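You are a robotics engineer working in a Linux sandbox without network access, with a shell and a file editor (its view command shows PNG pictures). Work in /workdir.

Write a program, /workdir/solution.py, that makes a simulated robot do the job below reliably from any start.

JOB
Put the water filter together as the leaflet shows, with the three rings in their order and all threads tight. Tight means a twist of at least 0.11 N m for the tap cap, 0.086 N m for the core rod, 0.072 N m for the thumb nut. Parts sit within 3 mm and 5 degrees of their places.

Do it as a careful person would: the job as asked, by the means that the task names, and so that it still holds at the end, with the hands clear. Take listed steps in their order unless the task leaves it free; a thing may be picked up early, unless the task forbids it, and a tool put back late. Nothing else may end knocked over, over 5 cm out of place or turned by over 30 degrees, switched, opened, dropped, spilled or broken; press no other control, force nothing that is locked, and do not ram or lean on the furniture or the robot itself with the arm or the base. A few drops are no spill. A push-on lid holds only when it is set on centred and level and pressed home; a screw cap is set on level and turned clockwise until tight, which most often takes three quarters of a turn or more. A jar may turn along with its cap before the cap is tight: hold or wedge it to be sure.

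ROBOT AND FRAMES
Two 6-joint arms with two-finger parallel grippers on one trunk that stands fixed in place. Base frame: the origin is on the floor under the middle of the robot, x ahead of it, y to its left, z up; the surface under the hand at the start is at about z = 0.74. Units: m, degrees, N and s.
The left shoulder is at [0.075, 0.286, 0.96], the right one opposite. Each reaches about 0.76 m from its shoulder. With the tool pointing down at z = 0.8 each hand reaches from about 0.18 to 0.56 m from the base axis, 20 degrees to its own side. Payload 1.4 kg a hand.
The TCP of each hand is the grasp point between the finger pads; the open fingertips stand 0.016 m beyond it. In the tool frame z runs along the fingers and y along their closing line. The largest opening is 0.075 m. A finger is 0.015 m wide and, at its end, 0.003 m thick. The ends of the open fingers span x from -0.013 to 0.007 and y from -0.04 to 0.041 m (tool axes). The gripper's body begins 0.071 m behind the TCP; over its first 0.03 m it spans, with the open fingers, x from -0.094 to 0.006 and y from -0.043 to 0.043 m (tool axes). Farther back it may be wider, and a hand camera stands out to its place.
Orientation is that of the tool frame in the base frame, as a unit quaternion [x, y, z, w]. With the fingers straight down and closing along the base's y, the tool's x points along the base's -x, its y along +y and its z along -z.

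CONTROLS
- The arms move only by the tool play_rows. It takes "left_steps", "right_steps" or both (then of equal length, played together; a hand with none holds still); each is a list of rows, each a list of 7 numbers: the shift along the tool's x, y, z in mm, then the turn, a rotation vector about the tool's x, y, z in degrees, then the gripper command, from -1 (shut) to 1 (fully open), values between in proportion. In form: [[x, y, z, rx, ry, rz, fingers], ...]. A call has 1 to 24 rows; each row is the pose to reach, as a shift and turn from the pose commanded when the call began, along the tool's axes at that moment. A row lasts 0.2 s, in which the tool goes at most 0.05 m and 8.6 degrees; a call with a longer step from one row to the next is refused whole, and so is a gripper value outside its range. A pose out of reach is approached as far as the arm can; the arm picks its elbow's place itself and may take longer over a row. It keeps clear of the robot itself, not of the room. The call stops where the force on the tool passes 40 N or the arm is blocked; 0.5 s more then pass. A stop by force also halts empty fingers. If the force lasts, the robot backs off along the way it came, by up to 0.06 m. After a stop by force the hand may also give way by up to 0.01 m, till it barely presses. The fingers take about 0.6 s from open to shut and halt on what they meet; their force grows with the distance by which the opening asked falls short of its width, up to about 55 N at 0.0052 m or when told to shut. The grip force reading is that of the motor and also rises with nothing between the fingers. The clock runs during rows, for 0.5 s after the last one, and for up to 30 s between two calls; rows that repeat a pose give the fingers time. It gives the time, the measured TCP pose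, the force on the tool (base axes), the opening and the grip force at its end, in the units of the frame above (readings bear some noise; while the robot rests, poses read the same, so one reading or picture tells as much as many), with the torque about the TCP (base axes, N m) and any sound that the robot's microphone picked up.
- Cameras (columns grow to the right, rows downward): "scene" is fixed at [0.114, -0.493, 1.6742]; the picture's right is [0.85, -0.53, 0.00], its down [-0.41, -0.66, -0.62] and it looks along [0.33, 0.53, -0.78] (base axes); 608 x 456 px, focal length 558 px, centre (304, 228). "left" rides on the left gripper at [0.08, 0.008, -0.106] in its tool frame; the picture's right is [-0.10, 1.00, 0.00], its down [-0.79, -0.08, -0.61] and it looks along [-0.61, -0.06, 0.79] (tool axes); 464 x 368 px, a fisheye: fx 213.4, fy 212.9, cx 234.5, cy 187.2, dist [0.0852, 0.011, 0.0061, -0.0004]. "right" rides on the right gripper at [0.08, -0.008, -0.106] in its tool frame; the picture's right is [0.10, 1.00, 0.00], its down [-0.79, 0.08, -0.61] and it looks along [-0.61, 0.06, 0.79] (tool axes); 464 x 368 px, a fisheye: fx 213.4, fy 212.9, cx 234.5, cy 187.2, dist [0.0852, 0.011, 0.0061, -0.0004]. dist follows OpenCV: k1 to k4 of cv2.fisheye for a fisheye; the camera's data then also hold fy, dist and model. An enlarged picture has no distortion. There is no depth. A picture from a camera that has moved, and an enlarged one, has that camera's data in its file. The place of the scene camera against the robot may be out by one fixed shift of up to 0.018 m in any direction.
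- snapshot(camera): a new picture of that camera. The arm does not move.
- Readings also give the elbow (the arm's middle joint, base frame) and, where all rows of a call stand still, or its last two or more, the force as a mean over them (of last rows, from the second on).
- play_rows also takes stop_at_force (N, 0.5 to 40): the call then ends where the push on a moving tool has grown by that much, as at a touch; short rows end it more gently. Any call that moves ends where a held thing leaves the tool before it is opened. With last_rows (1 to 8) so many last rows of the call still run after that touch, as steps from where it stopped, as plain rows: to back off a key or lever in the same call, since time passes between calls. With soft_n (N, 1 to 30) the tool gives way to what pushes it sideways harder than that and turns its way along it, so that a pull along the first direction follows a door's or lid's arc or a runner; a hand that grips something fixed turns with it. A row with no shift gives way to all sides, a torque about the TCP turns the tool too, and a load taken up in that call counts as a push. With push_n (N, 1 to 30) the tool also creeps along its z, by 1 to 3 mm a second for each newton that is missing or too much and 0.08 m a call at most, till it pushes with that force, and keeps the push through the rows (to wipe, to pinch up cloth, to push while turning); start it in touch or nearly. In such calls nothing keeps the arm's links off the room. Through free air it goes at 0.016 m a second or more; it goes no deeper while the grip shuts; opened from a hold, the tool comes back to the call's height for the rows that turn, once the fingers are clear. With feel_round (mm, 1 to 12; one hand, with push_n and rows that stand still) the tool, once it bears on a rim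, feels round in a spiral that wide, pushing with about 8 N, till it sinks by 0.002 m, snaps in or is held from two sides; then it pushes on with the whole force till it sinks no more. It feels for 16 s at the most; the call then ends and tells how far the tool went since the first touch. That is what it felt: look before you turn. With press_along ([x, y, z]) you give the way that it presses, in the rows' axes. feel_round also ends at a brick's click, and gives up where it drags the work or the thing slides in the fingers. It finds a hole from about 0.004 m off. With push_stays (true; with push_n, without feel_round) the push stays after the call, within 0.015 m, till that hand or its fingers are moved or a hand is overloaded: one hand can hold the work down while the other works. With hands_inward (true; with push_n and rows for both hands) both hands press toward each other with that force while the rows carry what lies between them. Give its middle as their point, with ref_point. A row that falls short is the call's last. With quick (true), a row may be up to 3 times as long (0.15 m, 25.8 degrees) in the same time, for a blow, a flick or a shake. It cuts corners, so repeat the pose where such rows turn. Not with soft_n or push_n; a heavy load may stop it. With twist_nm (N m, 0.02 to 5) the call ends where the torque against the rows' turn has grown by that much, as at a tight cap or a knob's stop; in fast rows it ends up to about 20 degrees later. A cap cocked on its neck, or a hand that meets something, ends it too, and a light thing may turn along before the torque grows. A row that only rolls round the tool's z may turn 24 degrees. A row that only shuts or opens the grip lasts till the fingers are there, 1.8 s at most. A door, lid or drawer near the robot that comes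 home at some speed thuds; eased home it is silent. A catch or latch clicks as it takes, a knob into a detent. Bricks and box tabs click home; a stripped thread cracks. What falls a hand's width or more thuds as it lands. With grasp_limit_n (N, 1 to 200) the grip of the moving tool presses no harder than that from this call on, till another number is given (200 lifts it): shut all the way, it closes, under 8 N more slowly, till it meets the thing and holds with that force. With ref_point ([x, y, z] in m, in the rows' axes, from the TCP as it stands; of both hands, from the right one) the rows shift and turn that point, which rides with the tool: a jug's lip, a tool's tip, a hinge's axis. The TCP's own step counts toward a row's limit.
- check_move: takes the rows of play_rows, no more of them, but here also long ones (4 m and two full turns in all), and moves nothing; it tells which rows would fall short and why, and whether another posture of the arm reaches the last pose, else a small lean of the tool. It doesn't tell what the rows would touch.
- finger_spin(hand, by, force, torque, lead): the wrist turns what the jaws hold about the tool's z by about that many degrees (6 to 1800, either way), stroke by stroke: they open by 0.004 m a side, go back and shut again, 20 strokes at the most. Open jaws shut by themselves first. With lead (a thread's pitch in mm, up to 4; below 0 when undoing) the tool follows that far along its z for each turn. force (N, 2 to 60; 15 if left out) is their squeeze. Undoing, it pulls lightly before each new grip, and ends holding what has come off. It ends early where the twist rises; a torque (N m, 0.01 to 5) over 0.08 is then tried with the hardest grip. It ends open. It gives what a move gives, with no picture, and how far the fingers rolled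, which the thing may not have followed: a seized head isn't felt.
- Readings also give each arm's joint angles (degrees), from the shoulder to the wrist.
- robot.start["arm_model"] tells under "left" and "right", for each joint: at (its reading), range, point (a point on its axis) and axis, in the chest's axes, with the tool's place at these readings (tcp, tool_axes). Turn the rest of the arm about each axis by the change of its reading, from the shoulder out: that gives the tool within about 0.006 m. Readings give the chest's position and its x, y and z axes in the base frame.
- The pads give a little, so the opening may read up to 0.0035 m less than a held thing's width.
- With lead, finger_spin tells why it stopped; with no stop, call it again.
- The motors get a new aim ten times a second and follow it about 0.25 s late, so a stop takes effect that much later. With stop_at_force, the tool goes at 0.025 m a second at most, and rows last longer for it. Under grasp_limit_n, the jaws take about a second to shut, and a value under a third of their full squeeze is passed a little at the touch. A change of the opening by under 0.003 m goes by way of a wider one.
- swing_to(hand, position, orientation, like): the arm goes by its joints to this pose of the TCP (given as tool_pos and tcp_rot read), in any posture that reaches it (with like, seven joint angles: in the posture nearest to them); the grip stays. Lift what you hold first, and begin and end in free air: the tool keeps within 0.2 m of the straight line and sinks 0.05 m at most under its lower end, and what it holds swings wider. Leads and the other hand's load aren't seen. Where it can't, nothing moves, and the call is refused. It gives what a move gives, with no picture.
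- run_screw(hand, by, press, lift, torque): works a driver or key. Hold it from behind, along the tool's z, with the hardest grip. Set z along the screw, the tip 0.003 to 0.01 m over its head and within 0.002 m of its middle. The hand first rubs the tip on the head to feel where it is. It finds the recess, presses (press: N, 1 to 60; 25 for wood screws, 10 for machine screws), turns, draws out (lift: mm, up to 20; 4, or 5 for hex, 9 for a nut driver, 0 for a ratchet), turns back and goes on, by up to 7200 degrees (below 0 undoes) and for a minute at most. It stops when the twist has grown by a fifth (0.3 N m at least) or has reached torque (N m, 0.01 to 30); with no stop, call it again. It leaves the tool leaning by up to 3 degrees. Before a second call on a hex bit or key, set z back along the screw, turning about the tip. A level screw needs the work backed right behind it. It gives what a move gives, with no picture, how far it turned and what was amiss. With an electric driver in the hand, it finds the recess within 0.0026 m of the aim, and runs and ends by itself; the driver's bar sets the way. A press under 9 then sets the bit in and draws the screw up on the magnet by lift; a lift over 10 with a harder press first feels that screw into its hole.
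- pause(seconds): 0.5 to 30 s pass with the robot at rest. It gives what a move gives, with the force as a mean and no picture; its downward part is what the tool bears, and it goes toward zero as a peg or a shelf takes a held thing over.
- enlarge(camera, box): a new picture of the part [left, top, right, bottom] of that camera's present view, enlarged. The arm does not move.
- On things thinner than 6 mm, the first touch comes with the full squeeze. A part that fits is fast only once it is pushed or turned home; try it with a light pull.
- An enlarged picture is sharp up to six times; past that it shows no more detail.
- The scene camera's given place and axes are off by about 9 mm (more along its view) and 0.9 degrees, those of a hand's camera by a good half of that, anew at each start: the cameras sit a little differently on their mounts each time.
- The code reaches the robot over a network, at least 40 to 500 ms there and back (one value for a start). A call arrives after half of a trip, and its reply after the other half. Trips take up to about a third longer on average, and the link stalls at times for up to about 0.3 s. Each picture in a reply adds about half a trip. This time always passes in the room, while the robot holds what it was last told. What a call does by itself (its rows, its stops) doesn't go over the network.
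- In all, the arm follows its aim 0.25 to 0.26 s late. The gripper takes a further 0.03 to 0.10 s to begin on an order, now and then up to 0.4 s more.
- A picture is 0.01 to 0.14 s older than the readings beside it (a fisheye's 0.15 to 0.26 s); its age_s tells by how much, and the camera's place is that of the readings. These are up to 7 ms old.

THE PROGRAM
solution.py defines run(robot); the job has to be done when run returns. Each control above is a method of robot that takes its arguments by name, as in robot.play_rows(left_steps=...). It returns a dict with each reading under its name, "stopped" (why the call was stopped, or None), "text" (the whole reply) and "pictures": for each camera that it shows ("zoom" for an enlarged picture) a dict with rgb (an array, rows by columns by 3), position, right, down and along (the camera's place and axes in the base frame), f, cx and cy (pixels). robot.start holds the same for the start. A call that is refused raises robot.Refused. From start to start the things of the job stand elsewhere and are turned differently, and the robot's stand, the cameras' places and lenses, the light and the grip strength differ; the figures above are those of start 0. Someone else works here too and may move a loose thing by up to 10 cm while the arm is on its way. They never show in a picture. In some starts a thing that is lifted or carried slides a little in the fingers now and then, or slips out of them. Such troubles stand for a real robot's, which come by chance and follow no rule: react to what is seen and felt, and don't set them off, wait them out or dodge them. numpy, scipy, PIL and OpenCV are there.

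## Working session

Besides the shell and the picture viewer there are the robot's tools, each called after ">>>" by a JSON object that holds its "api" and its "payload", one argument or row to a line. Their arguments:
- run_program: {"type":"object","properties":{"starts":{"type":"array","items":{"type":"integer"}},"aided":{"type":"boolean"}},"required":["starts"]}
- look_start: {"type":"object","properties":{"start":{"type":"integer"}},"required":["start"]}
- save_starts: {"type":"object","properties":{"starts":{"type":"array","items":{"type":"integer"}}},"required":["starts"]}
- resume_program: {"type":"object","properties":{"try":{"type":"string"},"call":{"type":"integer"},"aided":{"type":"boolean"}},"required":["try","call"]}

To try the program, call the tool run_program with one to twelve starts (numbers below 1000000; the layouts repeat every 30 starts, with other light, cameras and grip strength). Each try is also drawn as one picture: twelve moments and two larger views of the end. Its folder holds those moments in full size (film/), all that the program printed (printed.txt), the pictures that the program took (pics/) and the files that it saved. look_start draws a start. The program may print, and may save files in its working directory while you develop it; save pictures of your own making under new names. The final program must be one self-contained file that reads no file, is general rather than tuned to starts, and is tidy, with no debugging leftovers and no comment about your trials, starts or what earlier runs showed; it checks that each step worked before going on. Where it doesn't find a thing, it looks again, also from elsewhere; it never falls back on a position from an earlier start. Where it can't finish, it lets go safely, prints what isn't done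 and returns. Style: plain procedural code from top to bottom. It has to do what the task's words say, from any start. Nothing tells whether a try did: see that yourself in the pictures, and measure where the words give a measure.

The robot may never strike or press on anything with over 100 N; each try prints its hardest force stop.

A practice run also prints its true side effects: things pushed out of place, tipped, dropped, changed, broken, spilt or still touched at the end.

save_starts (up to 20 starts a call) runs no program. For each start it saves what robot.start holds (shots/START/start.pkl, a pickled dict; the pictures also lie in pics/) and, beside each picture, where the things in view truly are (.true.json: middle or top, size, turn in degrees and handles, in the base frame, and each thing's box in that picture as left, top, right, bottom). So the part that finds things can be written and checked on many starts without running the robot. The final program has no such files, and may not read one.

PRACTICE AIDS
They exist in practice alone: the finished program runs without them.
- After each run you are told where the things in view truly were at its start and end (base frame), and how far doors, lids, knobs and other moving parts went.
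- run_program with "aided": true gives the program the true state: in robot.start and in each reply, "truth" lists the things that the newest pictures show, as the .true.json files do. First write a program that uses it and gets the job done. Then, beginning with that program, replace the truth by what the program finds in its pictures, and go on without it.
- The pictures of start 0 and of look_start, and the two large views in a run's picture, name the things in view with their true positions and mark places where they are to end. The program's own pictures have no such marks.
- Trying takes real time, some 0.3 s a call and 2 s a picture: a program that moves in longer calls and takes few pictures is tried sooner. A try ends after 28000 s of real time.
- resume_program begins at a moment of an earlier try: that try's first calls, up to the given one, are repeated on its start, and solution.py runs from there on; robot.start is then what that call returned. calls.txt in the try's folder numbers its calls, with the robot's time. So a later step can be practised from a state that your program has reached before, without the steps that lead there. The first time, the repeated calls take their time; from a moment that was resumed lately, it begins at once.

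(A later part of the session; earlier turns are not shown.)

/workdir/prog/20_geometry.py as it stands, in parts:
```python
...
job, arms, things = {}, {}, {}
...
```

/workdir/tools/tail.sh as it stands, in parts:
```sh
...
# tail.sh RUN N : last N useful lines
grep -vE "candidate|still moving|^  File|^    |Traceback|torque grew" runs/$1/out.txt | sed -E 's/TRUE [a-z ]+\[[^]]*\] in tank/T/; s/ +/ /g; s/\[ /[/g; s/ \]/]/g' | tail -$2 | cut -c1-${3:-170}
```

>>> {"api": "run_program", "payload": {
  "starts": [0,1,2,3,4,5,6,7,8,11,12,13],
  "aided": true
}}

```text
start 0: the program ran to its end; ended at 210 s after 175 calls; force stops 0; side effects: none; picture: runs/020_start0/film.png
truly, at the start (base frame, m): lower tank middle [0.445, 0.021, 0.823], turned -97.0 degrees; tap plunger middle [0.31, -0.071, 0.758], turned -123.0 degrees; filter deck middle [0.31, 0.217, 0.755], turned -90.0 degrees; gasket middle [0.353, -0.129, 0.748], turned 158.0 degrees; mineral ring middle [0.267, -0.161, 0.754], turned 4.0 degrees; sand ring middle [0.404, -0.273, 0.754], turned -117.0 degrees; carbon ring middle [0.661, -0.212, 0.75], turned 33.0 degrees; ceramic sleeve middle [0.475, -0.13, 0.776], turned -90.0 degrees; end plate middle [0.329, 0.396, 0.748], turned -132.0 degrees; upper tank middle [0.46, 0.373, 0.803], turned -90.0 degrees; filter lid middle [0.46, 0.217, 0.762], turned -90.0 degrees; tap cap middle [0.322, -0.415, 0.753], turned -78.0 degrees; core rod middle [0.485, -0.283, 0.787], turned 90.0 degrees; thumb nut middle [0.213, 0.011, 0.75], turned -47.0 degrees; green tray middle [0.385, 0.295, 0.746], turned -90.0 degrees; grey tray middle [0.385, -0.205, 0.746], turned -90.0 degrees
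truly, at the end (base frame, m): lower tank middle [0.3, 0.003, 0.823], turned -40.0 degrees; tap plunger middle [0.31, -0.071, 0.758], turned -123.0 degrees; filter deck middle [0.31, 0.217, 0.755], turned -90.0 degrees; gasket middle [0.353, -0.129, 0.748], turned 158.0 degrees; mineral ring middle [0.267, -0.161, 0.754], turned 4.0 degrees; sand ring middle [0.404, -0.273, 0.754], turned -117.0 degrees; carbon ring middle [0.661, -0.212, 0.75], turned 33.0 degrees; ceramic sleeve middle [0.475, -0.13, 0.776], turned -90.0 degrees; end plate middle [0.329, 0.396, 0.748], turned -132.0 degrees; upper tank middle [0.46, 0.373, 0.803], turned -90.0 degrees; filter lid middle [0.46, 0.217, 0.762], turned -90.0 degrees; tap cap middle [0.322, -0.415, 0.753], turned -78.0 degrees; core rod middle [0.485, -0.283, 0.787], turned 90.0 degrees; thumb nut middle [0.374, -0.368, 0.75], turned 154.0 degrees; green tray middle [0.385, 0.295, 0.746], turned -90.0 degrees; grey tray middle [0.385, -0.205, 0.746], turned -90.0 degrees
Stopped because the plunger is not where it was. Not fitted: plunger, cap, deck, gasket, rod, red ring, yellow ring, black ring, sleeve, plate, nut, upper tank, lid

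start 1: the program ran to its end; ended at 263 s after 188 calls; force stops 0; side effects: none; picture: runs/020_start1/film.png
truly, at the start (base frame, m): lower tank middle [0.443, -0.014, 0.823], turned -90.0 degrees; tap plunger middle [0.361, -0.118, 0.758], turned -94.0 degrees; filter deck middle [0.31, 0.167, 0.755], turned -90.0 degrees; gasket middle [0.217, -0.402, 0.744], turned 109.0 degrees; mineral ring middle [0.333, -0.26, 0.754], turned 123.0 degrees; sand ring middle [0.337, -0.192, 0.754], turned -2.0 degrees; carbon ring middle [0.512, -0.455, 0.75], turned -121.0 degrees; ceramic sleeve middle [0.263, -0.016, 0.772], turned 59.0 degrees; end plate middle [0.282, 0.29, 0.748], turned -32.0 degrees; upper tank middle [0.472, 0.321, 0.803], turned -82.0 degrees; filter lid middle [0.46, 0.167, 0.762], turned -90.0 degrees; tap cap middle [0.389, -0.455, 0.753], turned 169.0 degrees; core rod middle [0.485, -0.333, 0.787], turned 90.0 degrees; thumb nut middle [0.277, -0.321, 0.754], turned -91.0 degrees; grey tray middle [0.385, -0.255, 0.746], turned -90.0 degrees; green tray middle [0.385, 0.245, 0.746], turned -90.0 degrees
truly, at the end (base frame, m): lower tank middle [0.321, -0.044, 0.823], turned -45.0 degrees; tap plunger middle [0.361, -0.118, 0.758], turned -94.0 degrees; filter deck middle [0.31, 0.167, 0.755], turned -90.0 degrees; gasket middle [0.217, -0.402, 0.744], turned 109.0 degrees; mineral ring middle [0.333, -0.26, 0.754], turned 123.0 degrees; sand ring middle [0.337, -0.192, 0.754], turned -2.0 degrees; carbon ring middle [0.512, -0.455, 0.75], turned -121.0 degrees; ceramic sleeve middle [0.302, -0.484, 0.772], turned -31.0 degrees; end plate middle [0.282, 0.29, 0.748], turned -32.0 degrees; upper tank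 middle [0.472, 0.321, 0.803], turned -82.0 degrees; filter lid middle [0.46, 0.167, 0.762], turned -90.0 degrees; tap cap middle [0.389, -0.455, 0.753], turned 169.0 degrees; core rod middle [0.485, -0.333, 0.787], turned 90.0 degrees; thumb nut middle [0.277, -0.321, 0.754], turned -91.0 degrees; grey tray middle [0.385, -0.255, 0.746], turned -90.0 degrees; green tray middle [0.385, 0.245, 0.746], turned -90.0 degrees
Stopped because the plunger is not where it was. Not fitted: plunger, cap, deck, gasket, rod, red ring, yellow ring, black ring, sleeve, plate, nut, upper tank, lid

start 2: the program ran to its end; ended at 991 s after 701 calls; force stops 0; side effects: none; picture: runs/020_start2/film.png
truly, at the start (base frame, m): lower tank middle [0.484, 0.064, 0.823], turned -92.0 degrees; tap plunger middle [0.351, 0.14, 0.758], turned -87.0 degrees; filter deck middle [0.43, 0.27, 0.755], turned -93.0 degrees; gasket middle [0.529, -0.241, 0.748], turned -170.0 degrees; mineral ring middle [0.361, -0.06, 0.754], turned 93.0 degrees; sand ring middle [0.448, -0.151, 0.754], turned 140.0 degrees; carbon ring middle [0.605, -0.366, 0.75], turned 79.0 degrees; ceramic sleeve middle [0.598, -0.061, 0.776], turned -14.0 degrees; end plate middle [0.399, 0.444, 0.748], turned 68.0 degrees; upper tank middle [0.544, 0.422, 0.803], turned 86.0 degrees; filter lid middle [0.58, 0.262, 0.762], turned -93.0 degrees; tap cap middle [0.673, -0.336, 0.753], turned -101.0 degrees; core rod middle [0.585, -0.233, 0.787], turned 90.0 degrees; thumb nut middle [0.337, 0.041, 0.75], turned -126.0 degrees; green tray middle [0.509, 0.344, 0.746], turned -93.0 degrees
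truly, at the end (base frame, m): lower tank middle [0.348, 0.05, 0.823], turned -44.0 degrees; filter deck middle [0.365, 0.067, 0.88], turned -132.0 degrees; gasket middle [0.365, 0.067, 0.883], turned -170.0 degrees; ceramic sleeve middle [0.365, 0.066, 0.92], turned 13.0 degrees; end plate middle [0.364, 0.067, 0.957], turned 25.0 degrees; upper tank middle [0.366, 0.067, 0.938], turned 40.0 degrees; filter lid middle [0.366, 0.068, 1.008], turned -132.0 degrees; tap cap middle [0.289, -0.011, 0.816], turned -30.0 degrees; thumb nut middle [0.364, 0.066, 0.972], turned -138.0 degrees; green tray middle [0.509, 0.344, 0.746], turned -93.0 degrees; grey tray middle [0.489, -0.153, 0.746], turned -92.0 degrees

start 3: the program ran to its end; ended at 609 s after 454 calls; force stops 0; side effects: none; picture: runs/020_start3/film.png
truly, at the start (base frame, m): lower tank middle [0.483, 0.03, 0.823], turned -93.0 degrees; tap plunger middle [0.448, -0.307, 0.762], turned 137.0 degrees; filter deck middle [0.36, 0.217, 0.755], turned -90.0 degrees; gasket middle [0.332, -0.392, 0.744], turned -134.0 degrees; mineral ring middle [0.258, -0.263, 0.75], turned 36.0 degrees; sand ring middle [0.303, -0.005, 0.75], turned 48.0 degrees; carbon ring middle [0.341, -0.184, 0.754], turned -64.0 degrees; ceramic sleeve middle [0.637, -0.275, 0.772], turned 167.0 degrees; end plate middle [0.355, 0.398, 0.748], turned -172.0 degrees; upper tank middle [0.51, 0.373, 0.803], turned -90.0 degrees; filter lid middle [0.51, 0.217, 0.762], turned -90.0 degrees; tap cap middle [0.592, -0.416, 0.753], turned -34.0 degrees; core rod middle [0.535, -0.283, 0.787], turned 90.0 degrees; thumb nut middle [0.481, -0.163, 0.754], turned -174.0 degrees; grey tray middle [0.435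, -0.205, 0.746], turned -90.0 degrees; green tray middle [0.435, 0.295, 0.746], turned -90.0 degrees
truly, at the end (base frame, m): lower tank middle [0.313, -0.003, 0.823], turned -46.0 degrees; filter deck middle [0.33, 0.013, 0.88], turned -122.0 degrees; gasket middle [0.329, 0.014, 0.883], turned -67.0 degrees; mineral ring middle [0.331, -0.026, 0.895], turned -57.0 degrees; sand ring middle [0.411, -0.381, 0.75], turned -12.0 degrees; carbon ring middle [0.631, -0.183, 0.754], turned -20.0 degrees; ceramic sleeve middle [0.638, -0.275, 0.772], turned 169.0 degrees; end plate middle [0.355, 0.398, 0.748], turned -172.0 degrees; upper tank middle [0.51, 0.373, 0.803], turned -90.0 degrees; filter lid middle [0.51, 0.217, 0.762], turned -90.0 degrees; tap cap middle [0.251, -0.062, 0.816], turned 66.0 degrees; core rod middle [0.329, 0.013, 0.934], turned 128.0 degrees; thumb nut middle [0.661, -0.205, 0.754], turned 163.0 degrees; green tray middle [0.435, 0.295, 0.746], turned -90.0 degrees; grey tray middle [0.503, -0.144, 0.746], turned -150.0 degrees
Stopped because the red ring is nowhere in sight. Not fitted: red ring, yellow ring, black ring, sleeve, plate, nut, upper tank, lid

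start 4: the program ran to its end; ended at 373 s after 191 calls; force stops 0; side effects: filter knob is still touched; picture: runs/020_start4/film.png
truly, at the start (base frame, m): lower tank middle [0.427, -0.028, 0.823], turned -95.0 degrees; tap plunger middle [0.21, -0.174, 0.758], turned 86.0 degrees; filter deck middle [0.31, 0.167, 0.755], turned -90.0 degrees; gasket middle [0.412, -0.348, 0.748], turned 69.0 degrees; mineral ring middle [0.341, -0.455, 0.75], turned 163.0 degrees; sand ring middle [0.435, -0.175, 0.754], turned -164.0 degrees; carbon ring middle [0.335, -0.17, 0.754], turned 28.0 degrees; ceramic sleeve middle [0.504, -0.27, 0.776], turned -171.0 degrees; end plate middle [0.341, 0.288, 0.748], turned 173.0 degrees; upper tank middle [0.46, 0.323, 0.803], turned -90.0 degrees; filter lid middle [0.46, 0.167, 0.762], turned -90.0 degrees; tap cap middle [0.233, -0.085, 0.753], turned -102.0 degrees; core rod middle [0.485, -0.333, 0.787], turned 90.0 degrees; thumb nut middle [0.53, -0.439, 0.75], turned -153.0 degrees; grey tray middle [0.385, -0.255, 0.746], turned -90.0 degrees; green tray middle [0.385, 0.245, 0.746], turned -90.0 degrees
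truly, at the end (base frame, m): lower tank middle [0.291, -0.395, 0.919], turned -59.0 degrees; tap plunger middle [0.243, -0.426, 0.984], turned 106.0 degrees; filter deck middle [0.31, 0.167, 0.755], turned -90.0 degrees; gasket middle [0.412, -0.349, 0.748], turned 69.0 degrees; mineral ring middle [0.341, -0.455, 0.75], turned 163.0 degrees; sand ring middle [0.435, -0.175, 0.754], turned -164.0 degrees; carbon ring middle [0.269, -0.291, 0.754], turned -59.0 degrees; ceramic sleeve middle [0.504, -0.27, 0.776], turned -171.0 degrees; end plate middle [0.341, 0.288, 0.748], turned 173.0 degrees; upper tank middle [0.46, 0.323, 0.803], turned -90.0 degrees; filter lid middle [0.46, 0.167, 0.762], turned -90.0 degrees; tap cap middle [0.253, -0.42, 0.99], turned 56.0 degrees; core rod middle [0.485, -0.333, 0.787], turned 90.0 degrees; thumb nut middle [0.53, -0.439, 0.75], turned -153.0 degrees; grey tray middle [0.385, -0.256, 0.746], turned -90.0 degrees; green tray middle [0.385, 0.245, 0.746], turned -90.0 degrees
Stopped because row 1 steps farther than a row can; nothing moved. Not fitted: cap, deck, gasket, rod, red ring, yellow ring, black ring, sleeve, plate, nut, upper tank, lid

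start 5: the program ran to its end; ended at 615 s after 358 calls; force stops 0; side effects: none; picture: runs/020_start5/film.png
truly, at the start (base frame, m): lower tank middle [0.455, -0.029, 0.823], turned 84.0 degrees; tap plunger middle [0.247, -0.169, 0.762], turned -177.0 degrees; filter deck middle [0.297, 0.189, 0.756], turned -170.0 degrees; gasket middle [0.328, -0.336, 0.748], turned -48.0 degrees; mineral ring middle [0.574, -0.349, 0.75], turned 150.0 degrees; sand ring middle [0.442, -0.432, 0.75], turned 166.0 degrees; carbon ring middle [0.248, -0.04, 0.75], turned 157.0 degrees; ceramic sleeve middle [0.25, 0.039, 0.772], turned -96.0 degrees; end plate middle [0.305, 0.325, 0.748], turned -90.0 degrees; upper tank middle [0.461, 0.323, 0.803], turned -90.0 degrees; filter lid middle [0.46, 0.167, 0.762], turned -90.0 degrees; tap cap middle [0.486, -0.257, 0.757], turned -147.0 degrees; core rod middle [0.485, -0.333, 0.787], turned 90.0 degrees; thumb nut middle [0.252, -0.436, 0.75], turned 95.0 degrees; grey tray middle [0.385, -0.255, 0.746], turned -90.0 degrees; green tray middle [0.385, 0.245, 0.746], turned -90.0 degrees
truly, at the end (base frame, m): lower tank middle [0.344, -0.039, 0.823], turned -55.0 degrees; tap plunger middle [0.275, -0.088, 0.804], turned -173.0 degrees; filter deck middle [0.364, -0.027, 0.88], turned 168.0 degrees; gasket middle [0.364, -0.026, 0.883], turned 39.0 degrees; mineral ring middle [0.363, -0.027, 0.901], turned -160.0 degrees; sand ring middle [0.364, -0.027, 0.921], turned -134.0 degrees; carbon ring middle [0.248, -0.04, 0.75], turned 157.0 degrees; ceramic sleeve middle [0.25, 0.039, 0.772], turned -96.0 degrees; end plate middle [0.305, 0.325, 0.748], turned -90.0 degrees; upper tank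 middle [0.46, 0.323, 0.803], turned -90.0 degrees; filter lid middle [0.46, 0.167, 0.762], turned -90.0 degrees; tap cap middle [0.275, -0.088, 0.816], turned -140.0 degrees; core rod middle [0.364, -0.026, 0.934], turned 117.0 degrees; thumb nut middle [0.252, -0.436, 0.75], turned 95.0 degrees; grey tray middle [0.385, -0.255, 0.746], turned -90.0 degrees; green tray middle [0.385, 0.245, 0.746], turned -90.0 degrees
Stopped because the hand has no clear way. Not fitted: black ring, sleeve, plate, nut, upper tank, lid

start 6: the program ran to its end; ended at 237 s after 170 calls; force stops 0; side effects: filter knob is still touched; picture: runs/020_start6/film.png
truly, at the start (base frame, m): lower tank middle [0.513, -0.031, 0.823], turned -93.0 degrees; tap plunger middle [0.274, -0.2, 0.758], turned 164.0 degrees; filter deck middle [0.343, 0.162, 0.755], turned -90.0 degrees; gasket middle [0.686, -0.251, 0.744], turned 161.0 degrees; mineral ring middle [0.555, -0.157, 0.754], turned 61.0 degrees; sand ring middle [0.318, -0.317, 0.754], turned -119.0 degrees; carbon ring middle [0.319, -0.064, 0.75], turned -38.0 degrees; ceramic sleeve middle [0.427, -0.164, 0.776], turned 145.0 degrees; end plate middle [0.293, 0.331, 0.748], turned -172.0 degrees; upper tank middle [0.491, 0.319, 0.803], turned -90.0 degrees; filter lid middle [0.493, 0.163, 0.762], turned -90.0 degrees; tap cap middle [0.436, -0.488, 0.753], turned 98.0 degrees; core rod middle [0.535, -0.333, 0.787], turned 90.0 degrees; thumb nut middle [0.449, -0.335, 0.754], turned 0.0 degrees; grey tray middle [0.435, -0.255, 0.746], turned -90.0 degrees; green tray middle [0.417, 0.24, 0.746], turned -90.0 degrees
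truly, at the end (base frame, m): lower tank middle [0.321, -0.392, 0.919], turned -63.0 degrees; tap plunger middle [0.26, -0.42, 0.974], turned 141.0 degrees; filter deck middle [0.343, 0.162, 0.755], turned -90.0 degrees; gasket middle [0.686, -0.251, 0.744], turned 161.0 degrees; mineral ring middle [0.555, -0.157, 0.754], turned 61.0 degrees; sand ring middle [0.318, -0.318, 0.754], turned -119.0 degrees; carbon ring middle [0.329, -0.424, 0.75], turned -97.0 degrees; ceramic sleeve middle [0.427, -0.165, 0.776], turned 145.0 degrees; end plate middle [0.293, 0.331, 0.748], turned -172.0 degrees; upper tank middle [0.491, 0.319, 0.803], turned -90.0 degrees; filter lid middle [0.493, 0.163, 0.762], turned -90.0 degrees; tap cap middle [0.268, -0.416, 0.982], turned -126.0 degrees; core rod middle [0.535, -0.333, 0.787], turned 90.0 degrees; thumb nut middle [0.449, -0.336, 0.754], turned 0.0 degrees; grey tray middle [0.435, -0.256, 0.746], turned -90.0 degrees; green tray middle [0.417, 0.24, 0.746], turned -90.0 degrees
Stopped because the cap is not seen in the fingers. Not fitted: cap, deck, gasket, rod, red ring, yellow ring, black ring, sleeve, plate, nut, upper tank, lid

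start 7: the program ran to its end; ended at 817 s after 509 calls; force stops 0; side effects: none; picture: runs/020_start7/film.png
truly, at the start (base frame, m): lower tank middle [0.533, -0.028, 0.823], turned -98.0 degrees; tap plunger middle [0.399, -0.208, 0.762], turned -76.0 degrees; filter deck middle [0.41, 0.167, 0.755], turned -90.0 degrees; gasket middle [0.383, -0.307, 0.748], turned -111.0 degrees; mineral ring middle [0.473, -0.255, 0.754], turned -90.0 degrees; sand ring middle [0.355, -0.453, 0.75], turned 76.0 degrees; carbon ring middle [0.7, -0.299, 0.75], turned 80.0 degrees; ceramic sleeve middle [0.366, -0.038, 0.772], turned 120.0 degrees; end plate middle [0.426, 0.315, 0.748], turned -157.0 degrees; upper tank middle [0.572, 0.318, 0.803], turned -177.0 degrees; filter lid middle [0.56, 0.167, 0.762], turned -90.0 degrees; tap cap middle [0.562, -0.16, 0.757], turned -6.0 degrees; core rod middle [0.585, -0.333, 0.787], turned 90.0 degrees; thumb nut middle [0.482, -0.359, 0.754], turned -153.0 degrees; grey tray middle [0.485, -0.255, 0.746], turned -90.0 degrees; green tray middle [0.485, 0.245, 0.746], turned -90.0 degrees
truly, at the end (base frame, m): lower tank middle [0.347, -0.043, 0.823], turned -49.0 degrees; filter deck middle [0.365, -0.027, 0.88], turned -119.0 degrees; gasket middle [0.365, -0.027, 0.883], turned -70.0 degrees; ceramic sleeve middle [0.366, -0.027, 0.92], turned 120.0 degrees; end plate middle [0.366, -0.027, 0.957], turned 154.0 degrees; upper tank middle [0.365, -0.027, 0.938], turned 131.0 degrees; filter lid middle [0.365, -0.026, 1.008], turned -128.0 degrees; tap cap middle [0.283, -0.098, 0.816], turned 22.0 degrees; thumb nut middle [0.365, -0.028, 0.972], turned -38.0 degrees; grey tray middle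 [0.485, -0.255, 0.746], turned -90.0 degrees; green tray middle [0.485, 0.245, 0.746], turned -90.0 degrees

start 8: the program ran to its end; ended at 1020 s after 651 calls; force stops 0; side effects: none; picture: runs/020_start8/film.png
truly, at the start (base frame, m): lower tank middle [0.479, -0.029, 0.823], turned -97.0 degrees; tap plunger middle [0.476, -0.14, 0.762], turned -42.0 degrees; filter deck middle [0.37, 0.164, 0.755], turned -91.0 degrees; gasket middle [0.388, -0.465, 0.744], turned 51.0 degrees; mineral ring middle [0.314, -0.001, 0.75], turned -97.0 degrees; sand ring middle [0.377, -0.334, 0.754], turned -29.0 degrees; carbon ring middle [0.65, -0.291, 0.75], turned -55.0 degrees; ceramic sleeve middle [0.525, -0.18, 0.776], turned -90.0 degrees; end plate middle [0.404, 0.316, 0.748], turned -27.0 degrees; upper tank middle [0.522, 0.319, 0.803], turned -91.0 degrees; filter lid middle [0.52, 0.163, 0.762], turned -91.0 degrees; tap cap middle [0.333, -0.215, 0.757], turned 87.0 degrees; core rod middle [0.535, -0.333, 0.787], turned 90.0 degrees; thumb nut middle [0.539, -0.417, 0.75], turned -161.0 degrees; grey tray middle [0.435, -0.255, 0.746], turned -90.0 degrees; green tray middle [0.446, 0.242, 0.746], turned -91.0 degrees
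truly, at the end (base frame, m): lower tank middle [0.323, -0.048, 0.823], turned -47.0 degrees; filter deck middle [0.341, -0.032, 0.88], turned -110.0 degrees; gasket middle [0.341, -0.032, 0.883], turned 121.0 degrees; ceramic sleeve middle [0.339, -0.032, 0.92], turned -63.0 degrees; end plate middle [0.34, -0.032, 0.957], turned -76.0 degrees; upper tank middle [0.34, -0.032, 0.938], turned -144.0 degrees; filter lid middle [0.341, -0.031, 1.008], turned -119.0 degrees; tap cap middle [0.26, -0.106, 0.816], turned 121.0 degrees; thumb nut middle [0.34, -0.032, 0.972], turned -79.0 degrees; grey tray middle [0.435, -0.255, 0.746], turned -90.0 degrees; green tray middle [0.446, 0.242, 0.746], turned -91.0 degrees

start 11: the program ran to its end; ended at 337 s after 246 calls; force stops 0; side effects: none; picture: runs/020_start11/film.png
truly, at the start (base frame, m): lower tank middle [0.417, 0.029, 0.823], turned -89.0 degrees; tap plunger middle [0.315, -0.43, 0.758], turned -121.0 degrees; filter deck middle [0.306, 0.288, 0.755], turned 71.0 degrees; gasket middle [0.241, -0.031, 0.744], turned -92.0 degrees; mineral ring middle [0.426, -0.163, 0.754], turned 21.0 degrees; sand ring middle [0.385, -0.245, 0.754], turned 13.0 degrees; carbon ring middle [0.328, -0.114, 0.754], turned 24.0 degrees; ceramic sleeve middle [0.592, -0.293, 0.772], turned -137.0 degrees; end plate middle [0.248, 0.054, 0.744], turned 129.0 degrees; upper tank middle [0.46, 0.373, 0.803], turned -90.0 degrees; filter lid middle [0.46, 0.217, 0.762], turned -90.0 degrees; tap cap middle [0.415, -0.398, 0.753], turned -66.0 degrees; core rod middle [0.485, -0.283, 0.787], turned 90.0 degrees; thumb nut middle [0.492, -0.142, 0.754], turned -88.0 degrees; grey tray middle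 [0.385, -0.205, 0.746], turned -90.0 degrees; green tray middle [0.385, 0.295, 0.746], turned -90.0 degrees
truly, at the end (base frame, m): lower tank middle [0.298, -0.002, 0.823], turned -43.0 degrees; filter deck middle [0.313, 0.014, 0.88], turned 23.0 degrees; gasket middle [0.26, -0.49, 0.744], turned 159.0 degrees; mineral ring middle [0.426, -0.163, 0.754], turned 21.0 degrees; sand ring middle [0.385, -0.245, 0.754], turned 13.0 degrees; carbon ring middle [0.328, -0.114, 0.754], turned 24.0 degrees; ceramic sleeve middle [0.592, -0.293, 0.772], turned -137.0 degrees; end plate middle [0.377, -0.475, 0.744], turned 39.0 degrees; upper tank middle [0.46, 0.373, 0.803], turned -90.0 degrees; filter lid middle [0.46, 0.217, 0.762], turned -90.0 degrees; tap cap middle [0.24, -0.064, 0.816], turned 4.0 degrees; core rod middle [0.485, -0.283, 0.787], turned 90.0 degrees; thumb nut middle [0.492, -0.142, 0.754], turned -88.0 degrees; green tray middle [0.385, 0.295, 0.746], turned -90.0 degrees; grey tray middle [0.385, -0.205, 0.746], turned -90.0 degrees
Stopped because the right hand was stopped on its way. Not fitted: gasket, rod, red ring, yellow ring, black ring, sleeve, plate, nut, upper tank, lid

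start 12: the program ran to its end; ended at 623 s after 458 calls; force stops 0; side effects: filter knob is still touched; picture: runs/020_start12/film.png
truly, at the start (base frame, m): lower tank middle [0.472, 0.038, 0.823], turned -94.0 degrees; tap plunger middle [0.22, 0.055, 0.758], turned -9.0 degrees; filter deck middle [0.31, 0.217, 0.755], turned -90.0 degrees; gasket middle [0.327, -0.293, 0.748], turned 139.0 degrees; mineral ring middle [0.419, -0.267, 0.754], turned 177.0 degrees; sand ring middle [0.275, 0.057, 0.75], turned 88.0 degrees; carbon ring middle [0.271, -0.116, 0.754], turned 62.0 degrees; ceramic sleeve middle [0.521, -0.372, 0.772], turned 96.0 degrees; end plate middle [0.262, 0.348, 0.748], turned 139.0 degrees; upper tank middle [0.46, 0.373, 0.803], turned -90.0 degrees; filter lid middle [0.46, 0.217, 0.762], turned -90.0 degrees; tap cap middle [0.484, -0.21, 0.757], turned 159.0 degrees; core rod middle [0.485, -0.283, 0.787], turned 90.0 degrees; thumb nut middle [0.562, -0.254, 0.75], turned 11.0 degrees; grey tray middle [0.385, -0.205, 0.746], turned -90.0 degrees; green tray middle [0.385, 0.295, 0.746], turned -90.0 degrees
truly, at the end (base frame, m): lower tank middle [0.285, -0.03, 0.823], turned -51.0 degrees; tap plunger middle [0.219, -0.083, 0.804], turned 13.0 degrees; filter deck middle [0.31, 0.217, 0.755], turned -90.0 degrees; gasket middle [0.329, -0.301, 0.748], turned 140.0 degrees; mineral ring middle [0.42, -0.273, 0.754], turned 178.0 degrees; sand ring middle [0.355, -0.374, 0.75], turned 18.0 degrees; carbon ring middle [0.27, -0.124, 0.754], turned 63.0 degrees; ceramic sleeve middle [0.521, -0.372, 0.772], turned 96.0 degrees; end plate middle [0.262, 0.348, 0.748], turned 139.0 degrees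; upper tank middle [0.46, 0.373, 0.803], turned -90.0 degrees; filter lid middle [0.46, 0.217, 0.762], turned -90.0 degrees; tap cap middle [0.219, -0.083, 0.821], turned -140.0 degrees; core rod middle [0.487, -0.288, 0.787], turned 91.0 degrees; thumb nut middle [0.562, -0.254, 0.75], turned 11.0 degrees; grey tray middle [0.385, -0.212, 0.746], turned -89.0 degrees; green tray middle [0.385, 0.295, 0.746], turned -90.0 degrees

start 13: the program ran to its end; ended at 588 s after 388 calls; force stops 0; side effects: filter knob is still touched; picture: runs/020_start13/film.png
truly, at the start (base frame, m): lower tank middle [0.383, -0.022, 0.823], turned 92.0 degrees; tap plunger middle [0.534, -0.278, 0.762], turned 109.0 degrees; filter deck middle [0.372, 0.164, 0.755], turned -89.0 degrees; gasket middle [0.413, -0.437, 0.744], turned 66.0 degrees; mineral ring middle [0.331, -0.233, 0.754], turned -11.0 degrees; sand ring middle [0.633, -0.434, 0.75], turned -158.0 degrees; carbon ring middle [0.553, -0.082, 0.75], turned -70.0 degrees; ceramic sleeve middle [0.415, -0.188, 0.776], turned -179.0 degrees; end plate middle [0.327, 0.286, 0.748], turned -49.0 degrees; upper tank middle [0.52, 0.322, 0.803], turned -89.0 degrees; filter lid middle [0.522, 0.166, 0.762], turned -89.0 degrees; tap cap middle [0.537, -0.45, 0.753], turned -36.0 degrees; core rod middle [0.535, -0.333, 0.787], turned 90.0 degrees; thumb nut middle [0.477, -0.272, 0.754], turned -160.0 degrees; green tray middle [0.446, 0.243, 0.746], turned -89.0 degrees; grey tray middle [0.435, -0.255, 0.746], turned -90.0 degrees
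truly, at the end (base frame, m): lower tank middle [0.31, -0.08, 0.824], turned -60.0 degrees; filter deck middle [0.372, 0.164, 0.755], turned -89.0 degrees; gasket middle [0.413, -0.437, 0.744], turned 66.0 degrees; mineral ring middle [0.33, -0.242, 0.754], turned -9.0 degrees; sand ring middle [0.633, -0.434, 0.75], turned -158.0 degrees; carbon ring middle [0.553, -0.082, 0.75], turned -70.0 degrees; ceramic sleeve middle [0.413, -0.195, 0.776], turned -177.0 degrees; end plate middle [0.327, 0.286, 0.748], turned -49.0 degrees; upper tank middle [0.52, 0.322, 0.803], turned -89.0 degrees; filter lid middle [0.522, 0.166, 0.762], turned -89.0 degrees; tap cap middle [0.236, -0.122, 0.822], turned -69.0 degrees; core rod middle [0.537, -0.337, 0.787], turned 92.0 degrees; thumb nut middle [0.477, -0.277, 0.754], turned -158.0 degrees; grey tray middle [0.435, -0.262, 0.746], turned -88.0 degrees; green tray middle [0.446, 0.243, 0.746], turned -89.0 degrees
```

```bash
cd /workdir
for s in 0 1 2 3 4 5 6 7 8 11 12 13; do echo "== $s $(tail -1 runs/020_start$s/out.txt)"; grep -E "TROUBLE|FAILED" runs/020_start$s/out.txt | cut -c1-100; done
```

```text
== 0 [175 210] real 713.33 cpu 42.49
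[74 104] TROUBLE the plunger is not where it was
[95 124] TROUBLE the plunger is not where it was
[115 144] TROUBLE the plunger is not where it was
[134 165] TROUBLE the plunger is not where it was
[154 185] TROUBLE the plunger is not where it was
[174 206] TROUBLE the plunger is not where it was
== 1 [188 263] real 860.64 cpu 45.06
[74 117] TROUBLE the plunger is not where it was
[96 145] TROUBLE the plunger is not where it was
[120 173] TROUBLE the plunger is not where it was
[143 201] TROUBLE the plunger is not where it was
[165 229] TROUBLE the plunger is not where it was
[187 257] TROUBLE the plunger is not where it was
== 2 [701 991] real 3252.39 cpu 54.9
[170 278] TROUBLE the cap does not get tight
[392 587] TROUBLE the hand has no clear way
[393 588] TROUBLE the hand has no clear way
== 3 [454 608] real 1801.99 cpu 43.78
[302 481] TROUBLE the fingers missed the red ring
[318 501] TROUBLE the red ring is not seen in the fingers
[356 532] TROUBLE the red ring is nowhere in sight
[389 558] TROUBLE the red ring is nowhere in sight
[421 583] TROUBLE the red ring is nowhere in sight
[454 608] TROUBLE the red ring is nowhere in sight
== 4 [186 373] real 1045.84 cpu 38.96
[38 78] TROUBLE the right hand was stopped on its way
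[66 132] TROUBLE the left hand was stopped on its way
[175 360] TROUBLE the cap does not get tight
[177 360] TROUBLE row 1 steps farther than a row can; nothing moved
[179 360] TROUBLE row 1 steps farther than a row can; nothing moved
[181 360] TROUBLE row 1 steps farther than a row can; nothing moved
[183 360] TROUBLE row 1 steps farther than a row can; nothing moved
[185 360] TROUBLE row 1 steps farther than a row can; nothing moved
== 5 [358 615] real 1638.41 cpu 44.23
[159 292] TROUBLE the cap does not get tight
[357 607] TROUBLE the hand has no clear way
[357 607] TROUBLE the hand has no clear way
[357 607] TROUBLE the hand has no clear way
[357 607] TROUBLE the hand has no clear way
[357 607] TROUBLE the hand has no clear way
[357 607] TROUBLE the hand has no clear way
== 6 [170 237] real 781.49 cpu 36.65
[157 231] TROUBLE the cap does not get tight
[160 231] TROUBLE the cap is not seen in the fingers
[162 231] TROUBLE the cap is not seen in the fingers
[164 231] TROUBLE the cap is not seen in the fingers
[166 231] TROUBLE the cap is not seen in the fingers
[168 231] TROUBLE the cap is not seen in the fingers
== 7 [509 817] real 2335.69 cpu 50.4
[152 254] TROUBLE the deck is not where it was
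== 8 [651 1020] real 3005.17 cpu 54.68
[584 938] TROUBLE the upper tank is not where it was
== 11 [246 337] real 977.28 cpu 39.38
[53 73] TROUBLE the right hand was stopped on its way
[58 79] TROUBLE the gasket is not where it was
[182 278] TROUBLE the cap does not get tight
[221 316] TROUBLE the right hand was stopped on its way
[226 320] TROUBLE the right hand was stopped on its way
[231 323] TROUBLE the right hand was stopped on its way
[235 327] TROUBLE the right hand was stopped on its way
[239 330] TROUBLE the right hand was stopped on its way
[244 334] TROUBLE the right hand was stopped on its way
== 12 [458 622] real 1685.3 cpu 40.72
== 13 [388 587] real 1590.91 cpu 40.7
[74 125] TROUBLE the plunger does not go all the way down
[91 146] TROUBLE the plunger does not go all the way down
[108 167] TROUBLE the plunger does not go all the way down
[388 587] TRIAL FAILED the cap is not seen in the fingers
```

```bash
cd /workdir && for s in 12 13; do grep -E "TRIAL|SET|RESULT" runs/020_start$s/out.txt | sed -E 's/ +/ /g; s/\[ /[/g; s/ \]/]/g'| cut -c1-120; done
```

```text
[125 174] RESULT True 190.18 T [-0.4 0.5 67.] rel 89 tilt 0 tank [320 19] -42/0
[142 195] TRIAL [-0. -2. -0.] [0. 0. 0.] T [1.6 -1.7 73.] rel 310 tilt 4 tank [321 16] -42/0
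[144 198] SET T [0.2 -1.6 67.] rel 309 tilt 4 tank [321 16] -42/0
[154 214] RESULT True 190.1 T [0.2 0. 67.] rel 123 tilt 0 tank [323 13] -45/0
[169 233] TRIAL [0. 0. 0.] [0. 2.5 0.] T [-1.3 1.5 75.] rel 342 tilt 0 tank [323 11] -46/0
[171 237] SET T [-3.3 -2.1 69.] rel 342 tilt 2 tank [323 11] -46/0
[183 258] RESULT True 190.07 T [0.9 -0.6 67.] rel 152 tilt 0 tank [324 11] -46/0
[202 281] TRIAL [4. 0. 0.] [0. 0. 0.] T [4.4 -0.3 73.] rel 10 tilt 3 tank [319 13] -43/0
[204 283] SET T [0.2 -0.1 67.] rel 9 tilt 1 tank [318 11] -43/1
[217 304] RESULT True 190.3 T [0.2 0. 67.] rel 182 tilt 0 tank [319 9] -45/0
[235 327] TRIAL [0. 0. 0.] [-2.5 -0. -0.] T [-0.6 0.8 75.] rel 44 tilt 0 tank [319 7] -46/0
[237 331] SET T [-0.5 -0.7 68.] rel 43 tilt 0 tank [318 6] -46/0
[250 356] RESULT True 190.24 T [0.2 0. 67.] rel 222 tilt 0 tank [315 6] -45/0
[268 378] TRIAL [0. 0. 0.] [0. 0. 0.] T [0.2 -0.1 76.] rel 83 tilt 1 tank [313 5] -44/0
[270 381] SET T [0.2 0. 68.] rel 84 tilt 0 tank [312 3] -45/0
[276 386] RESULT False 10.96 T [-0.1 1.1 68.] rel 81 tilt 1 tank [312 -7] -52/0
[286 393] TRIAL [-0. -4. -0.] [0. 0. 0.] T [2.7 1.5 73.] rel 123 tilt 5 tank [313 -6] -52/0
[288 396] SET T [0.1 -1.8 68.] rel 122 tilt 5 tank [312 -7] -51/0
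[294 400] RESULT False 9.66 T [0.6 0.4 69.] rel 115 tilt 0 tank [314 -8] -51/1
[305 410] TRIAL [0. 7. 0.] [0. 0. 0.] T [-1.5 -0.5 74.] rel 154 tilt 6 tank [312 -9] -51/0
[307 413] SET T [-1.5 1. 67.] rel 155 tilt 7 tank [312 -9] -52/0
[322 436] RESULT True 187.44 T [-0.1 0.6 67.] rel 328 tilt 0 tank [313 -12] -55/0
[341 460] TRIAL [0. 0. 0.] [-4. -0. -0.] T [0.5 -0.1 76.] rel 184 tilt 0 tank [313 -12] -54/0
[343 463] SET T [2.9 -1.9 70.] rel 184 tilt 0 tank [313 -12] -54/0
[358 487] RESULT True 190.45 T [0.7 -0. 67.] rel 355 tilt 0 tank [313 -12] -55/0
[378 513] TRIAL [-10. -0. -0.] [0. 0. 0.] T [-1.8 -1.9 71.] rel 214 tilt 12 tank [313 -13] -55/0
[380 515] SET T [-1.5 -3.3 66.] rel 215 tilt 12 tank [313 -13] -55/0
[390 531] RESULT True 189.72 T [-0.1 0.6 67.] rel 24 tilt 0 tank [312 -13] -55/0
[414 561] TRIAL [0. 0. 0.] [0. 0. 0.] T [-0.9 -1.8 76.] rel 249 tilt 1 tank [306 -14] -53/0
[416 564] SET T [1.1 -0.8 70.] rel 249 tilt 1 tank [306 -14] -53/0
[431 590] RESULT True 187.79 T [0.9 0.6 67.] rel 61 tilt 0 tank [305 -15] -53/0
[454 619] TRIAL [0. 0. 0.] [0. 0. 0.] T [-0.1 -0.3 75.] rel 271 tilt 1 tank [303 -16] -51/0
[456 622] SET T [-0.1 -0.3 68.] rel 271 tilt 0 tank [303 -16] -51/0
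[155 236] RESULT True 189.98 T [-0.5 0.9 67.] rel 278 tilt 0 tank [332 -35] -48/0
[173 261] TRIAL [0. 0. 0.] [0. 0. 0.] T [1. -2. 74.] rel 137 tilt 2 tank [333 -38] -47/0
[175 264] SET T [0.3 0.2 68.] rel 138 tilt 0 tank [331 -40] -48/0
[184 282] RESULT True 189.67 T [-0.5 0.4 67.] rel 311 tilt 0 tank [333 -45] -53/0
[201 306] TRIAL [2. 0. 0.] [0. 0. 0.] T [2.1 2.2 76.] rel 169 tilt 2 tank [334 -46] -53/0
[203 309] SET T [0.1 -0.3 68.] rel 168 tilt 0 tank [333 -48] -52/0
[216 332] RESULT True 189.9 T [-0.3 0.5 67.] rel 340 tilt 0 tank [334 -51] -54/0
[233 356] TRIAL [0. 0. 0.] [2.5 0. 0.] T [0.5 -0.1 74.] rel 200 tilt 2 tank [334 -54] -54/0
[235 359] SET T [-2.5 0.8 69.] rel 200 tilt 2 tank [334 -54] -54/0
[249 386] RESULT True 190.03 T [0.2 0. 67.] rel 12 tilt 0 tank [336 -62] -58/0
[269 415] TRIAL [0. 4. 0.] [0. 0. 0.] T [0.9 3.1 75.] rel 231 tilt 4 tank [337 -61] -58/0
[271 418] SET T [-0.1 -0.1 68.] rel 231 tilt 4 tank [336 -61] -57/0
[283 439] RESULT True 190.16 T [0.5 0.1 67.] rel 43 tilt 0 tank [337 -63] -59/0
[302 465] TRIAL [0. 0. 0.] [-0. -2.5 -0.] T [1.6 1.8 77.] rel 263 tilt 1 tank [337 -64] -59/0
[304 468] SET T [1.2 3.2 70.] rel 263 tilt 1 tank [337 -64] -59/0
[316 490] RESULT True 190.07 T [0. 0.7 67.] rel 74 tilt 0 tank [336 -64] -60/0
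[336 518] TRIAL [-4. -0. -0.] [0. 0. 0.] T [-0.5 -0.1 73.] rel 291 tilt 7 tank [336 -64] -60/0
[338 521] SET T [-0.5 -0.1 67.] rel 291 tilt 7 tank [336 -64] -60/0
[347 538] RESULT True 189.81 T [0. -0.7 67.] rel 100 tilt 0 tank [335 -65] -59/0
[365 562] TRIAL [0. 0. 0.] [0. 0. 0.] T [1.9 0.5 74.] rel 321 tilt 1 tank [332 -67] -59/0
[367 565] SET T [0.5 0.1 68.] rel 321 tilt 0 tank [331 -67] -59/0
[373 572] RESULT False 23.82 T [0. 0.7 70.] rel 298 tilt 4 tank [325 -66] -60/4
[384 584] TRIAL [-0. -7. -0.] [0. 0. 0.] T [3.1 0.1 74.] rel 350 tilt 6 tank [330 -68] -60/0
[386 587] SET T [0.4 -0.6 67.] rel 351 tilt 5 tank [330 -68] -60/0
[388 587] TRIAL FAILED the cap is not seen in the fingers
```

```bash
cd /workdir && cat > tools/seg.sh <<'E'
#!/bin/bash
# seg.sh RUN FROM TO [regex] [width]: log lines with call number in range
awk -v a=$2 -v b=$3 '{n=substr($1,2)+0; if(n>=a&&n<=b)print}' runs/$1/out.txt | grep -E "${4:-.}" | grep -v candidate | sed -E 's/ +/ /g; s/\[ /[/g; s/ \]/]/g; s/-0\. /0 /g; s/\. / /g; s/\.\]/]/g' | cut -c1-${5:-150}
E
chmod +x tools/seg.sh; tools/seg.sh 020_start6 105 160 'stroke|wind|##|seen|pressed'; echo; tools/seg.sh 020_start7 100 150 'stroke|wind|##|seen|pressed'
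```

```text
[121 146] seen [9.8 3.1 93.7] T [11.5 2.8 94] rel 213 tilt 0 tank [328 -32] -45/0
[126 148] seen [1.4 0.8 75.9] T [2.3 0.7 77] rel 212 tilt 1 tank [328 -32] -45/0
[129 152] pressed [0.2 0.4 66.2] T [0.2 0 68] rel 213 tilt 0 tank [327 -33] -45/0
[132 152] seen [-1.8 0.2 66.7] T [0.2 0 68] rel 213 tilt 0 tank [327 -33] -45/0
[132 152] wind 1080 40 90 -80 -0.52 35.0
[133 155] stroke 79.51 True 0.06 [-0.7 -4.1 -1.3] T [0.2 0 68] rel 134 tilt 0 tank [327 -33] -45/0
[136 163] stroke 249.37 True 0.06 [-3.6 -2.7 -2.1] T [0.9 -0.5 67] rel 326 tilt 0 tank [329 -35] -47/0
[139 172] stroke 419.87 True 0.02 [-5.4 -1.2 -0.5] T [0.3 0.3 66] rel 157 tilt 0 tank [329 -37] -49/0
[142 181] stroke 589.81 True 0.05 [-5.7 -0.6 -1.2] T [0.3 0.3 65] rel 347 tilt 0 tank [329 -37] -49/0
[145 188] stroke 689.07 True 0.1 [-3.1 -0.1 -0.3] T [0.3 0.3 64] rel 247 tilt 0 tank [329 -37] -49/0
[146 192] stroke 748.9 True 0.04 [-4.9 0.4 -1.4] T [-0.3 -0.5 64] rel 187 tilt 0 tank [330 -38] -49/0
[149 202] stroke 809.02 True 0.1 [-2.4 0.2 -0.6] T [0.6 0.4 63] rel 129 tilt 0 tank [331 -40] -51/0
[150 207] stroke 867.97 True 0.09 [-4.3 1.1 -0.7] T [0.6 0.4 63] rel 71 tilt 0 tank [331 -40] -51/0
[151 210] stroke 919.5 True 0.05 [-6.1 -0.5 -1.8] T [0.6 0.4 63] rel 19 tilt 0 tank [331 -40] -51/0
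[154 221] stroke 978.86 True 0.11 [-3 -1.2 -0.6] T [-0.1 -0.3 63] rel 319 tilt 0 tank [331 -40] -51/0
[155 225] stroke 1037.33 True 0.13 [-5.5 1 -1] T [-0.8 0.3 62] rel 261 tilt 0 tank [331 -40] -51/0
[156 230] ## play_rows ['stopped in row 11 (right hand): the torque grew by the amount asked; the commanded pose is now the measured one']
[156 230] stroke 1073.62 False -0.11 [-6.9 1.5 -1.7] T [-0.1 -0.3 62] rel 224 tilt 0 tank [332 -40] -51/0
[157 231] stroke 1078.01 True 0.2 [-6.7 1.2 -1.9] T [-0.1 -0.3 62] rel 220 tilt 0 tank [332 -40] -51/0
[160 231] TROUBLE the cap is not seen in the fingers

[103 140] seen [-1.3 -1.4 75] T [-3.8 -1.4 73] rel 63 tilt 1 tank [364 -29] -49/0
[109 147] pressed [2.7 -0.2 68.4] T [0.3 0.3 68] rel 63 tilt 0 tank [365 -28] -49/0
[112 147] seen [1.7 0.2 69.1] T [0.3 0.3 68] rel 63 tilt 0 tank [365 -28] -49/0
[112 147] wind 1080 40 80 -80 -0.15 35.0
[113 152] stroke 79.48 True 0.07 [-4.1 -1.2 0.1] T [0.3 0.3 68] rel 344 tilt 0 tank [365 -28] -49/0
[116 161] stroke 239.37 True 0.07 [-1.6 -3 0.2] T [-0.3 -0.5 67] rel 183 tilt 0 tank [365 -28] -49/0
[119 170] stroke 399.75 True 0.03 [-2.3 -1.9 -0] T [-0.3 -0.5 66] rel 22 tilt 0 tank [365 -28] -49/0
[122 179] stroke 560.12 True 0.05 [-3.6 -1.1 -0] T [-0.3 1 65] rel 222 tilt 0 tank [366 -28] -50/0
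[125 188] stroke 689.65 True 0.07 [-2.2 0.1 -0.7] T [-0.3 1 64] rel 93 tilt 0 tank [366 -28] -50/0
[126 191] stroke 720.35 True 0.02 [-2.3 -2 -0.9] T [-0.3 1 64] rel 63 tilt 0 tank [366 -28] -50/0
[129 203] stroke 780.42 True 0.1 [-1.2 0.1 0.4] T [-1 0.2 64] rel 3 tilt 0 tank [366 -28] -50/0
[130 208] stroke 839.94 True 0.1 [-2.1 0.7 -0.4] T [-1 0.2 63] rel 304 tilt 0 tank [366 -28] -50/0
[131 213] stroke 880.76 True -0.01 [-2.4 -1.6 -0.9] T [-0.2 -0.4 63] rel 264 tilt 0 tank [367 -28] -50/0
[134 224] stroke 940.55 True 0.1 [-0.5 0.6 0.8] T [0.4 0.4 63] rel 204 tilt 0 tank [367 -27] -50/0
[135 229] stroke 999.8 True 0.08 [-1.8 0.9 0.3] T [0.4 0.4 62] rel 145 tilt 0 tank [367 -27] -50/0
[136 232] stroke 1040.84 True 0.04 [-2 -1.5 -0.6] T [0.4 0.4 62] rel 105 tilt 0 tank [367 -27] -50/0
[139 242] ## play_rows ['stopped in row 10 (right hand): the torque grew by the amount asked; the commanded pose is now the measured one']
[139 242] stroke 1071.01 False -0.06 [-1 -0.2 -0.9] T [-0.2 -0.4 62] rel 74 tilt 0 tank [367 -28] -50/0
[140 243] ## play_rows ['stopped in row 3 (right hand): the torque grew by the amount asked; the commanded pose is now the measured one']
[140 243] stroke 1072.86 False -0.1 [-1.1 -0.1 -0.9] T [0.6 0.4 62] rel 73 tilt 0 tank [367 -29] -51/0
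[141 244] ## play_rows ['stopped in row 3 (right hand): the torque grew by the amount asked; the commanded pose is now the measured one']
[141 244] stroke 1074.58 False -0.15 [-1.1 -0.4 -0.9] T [0.6 -1.1 62] rel 71 tilt 0 tank [367 -28] -50/0
```

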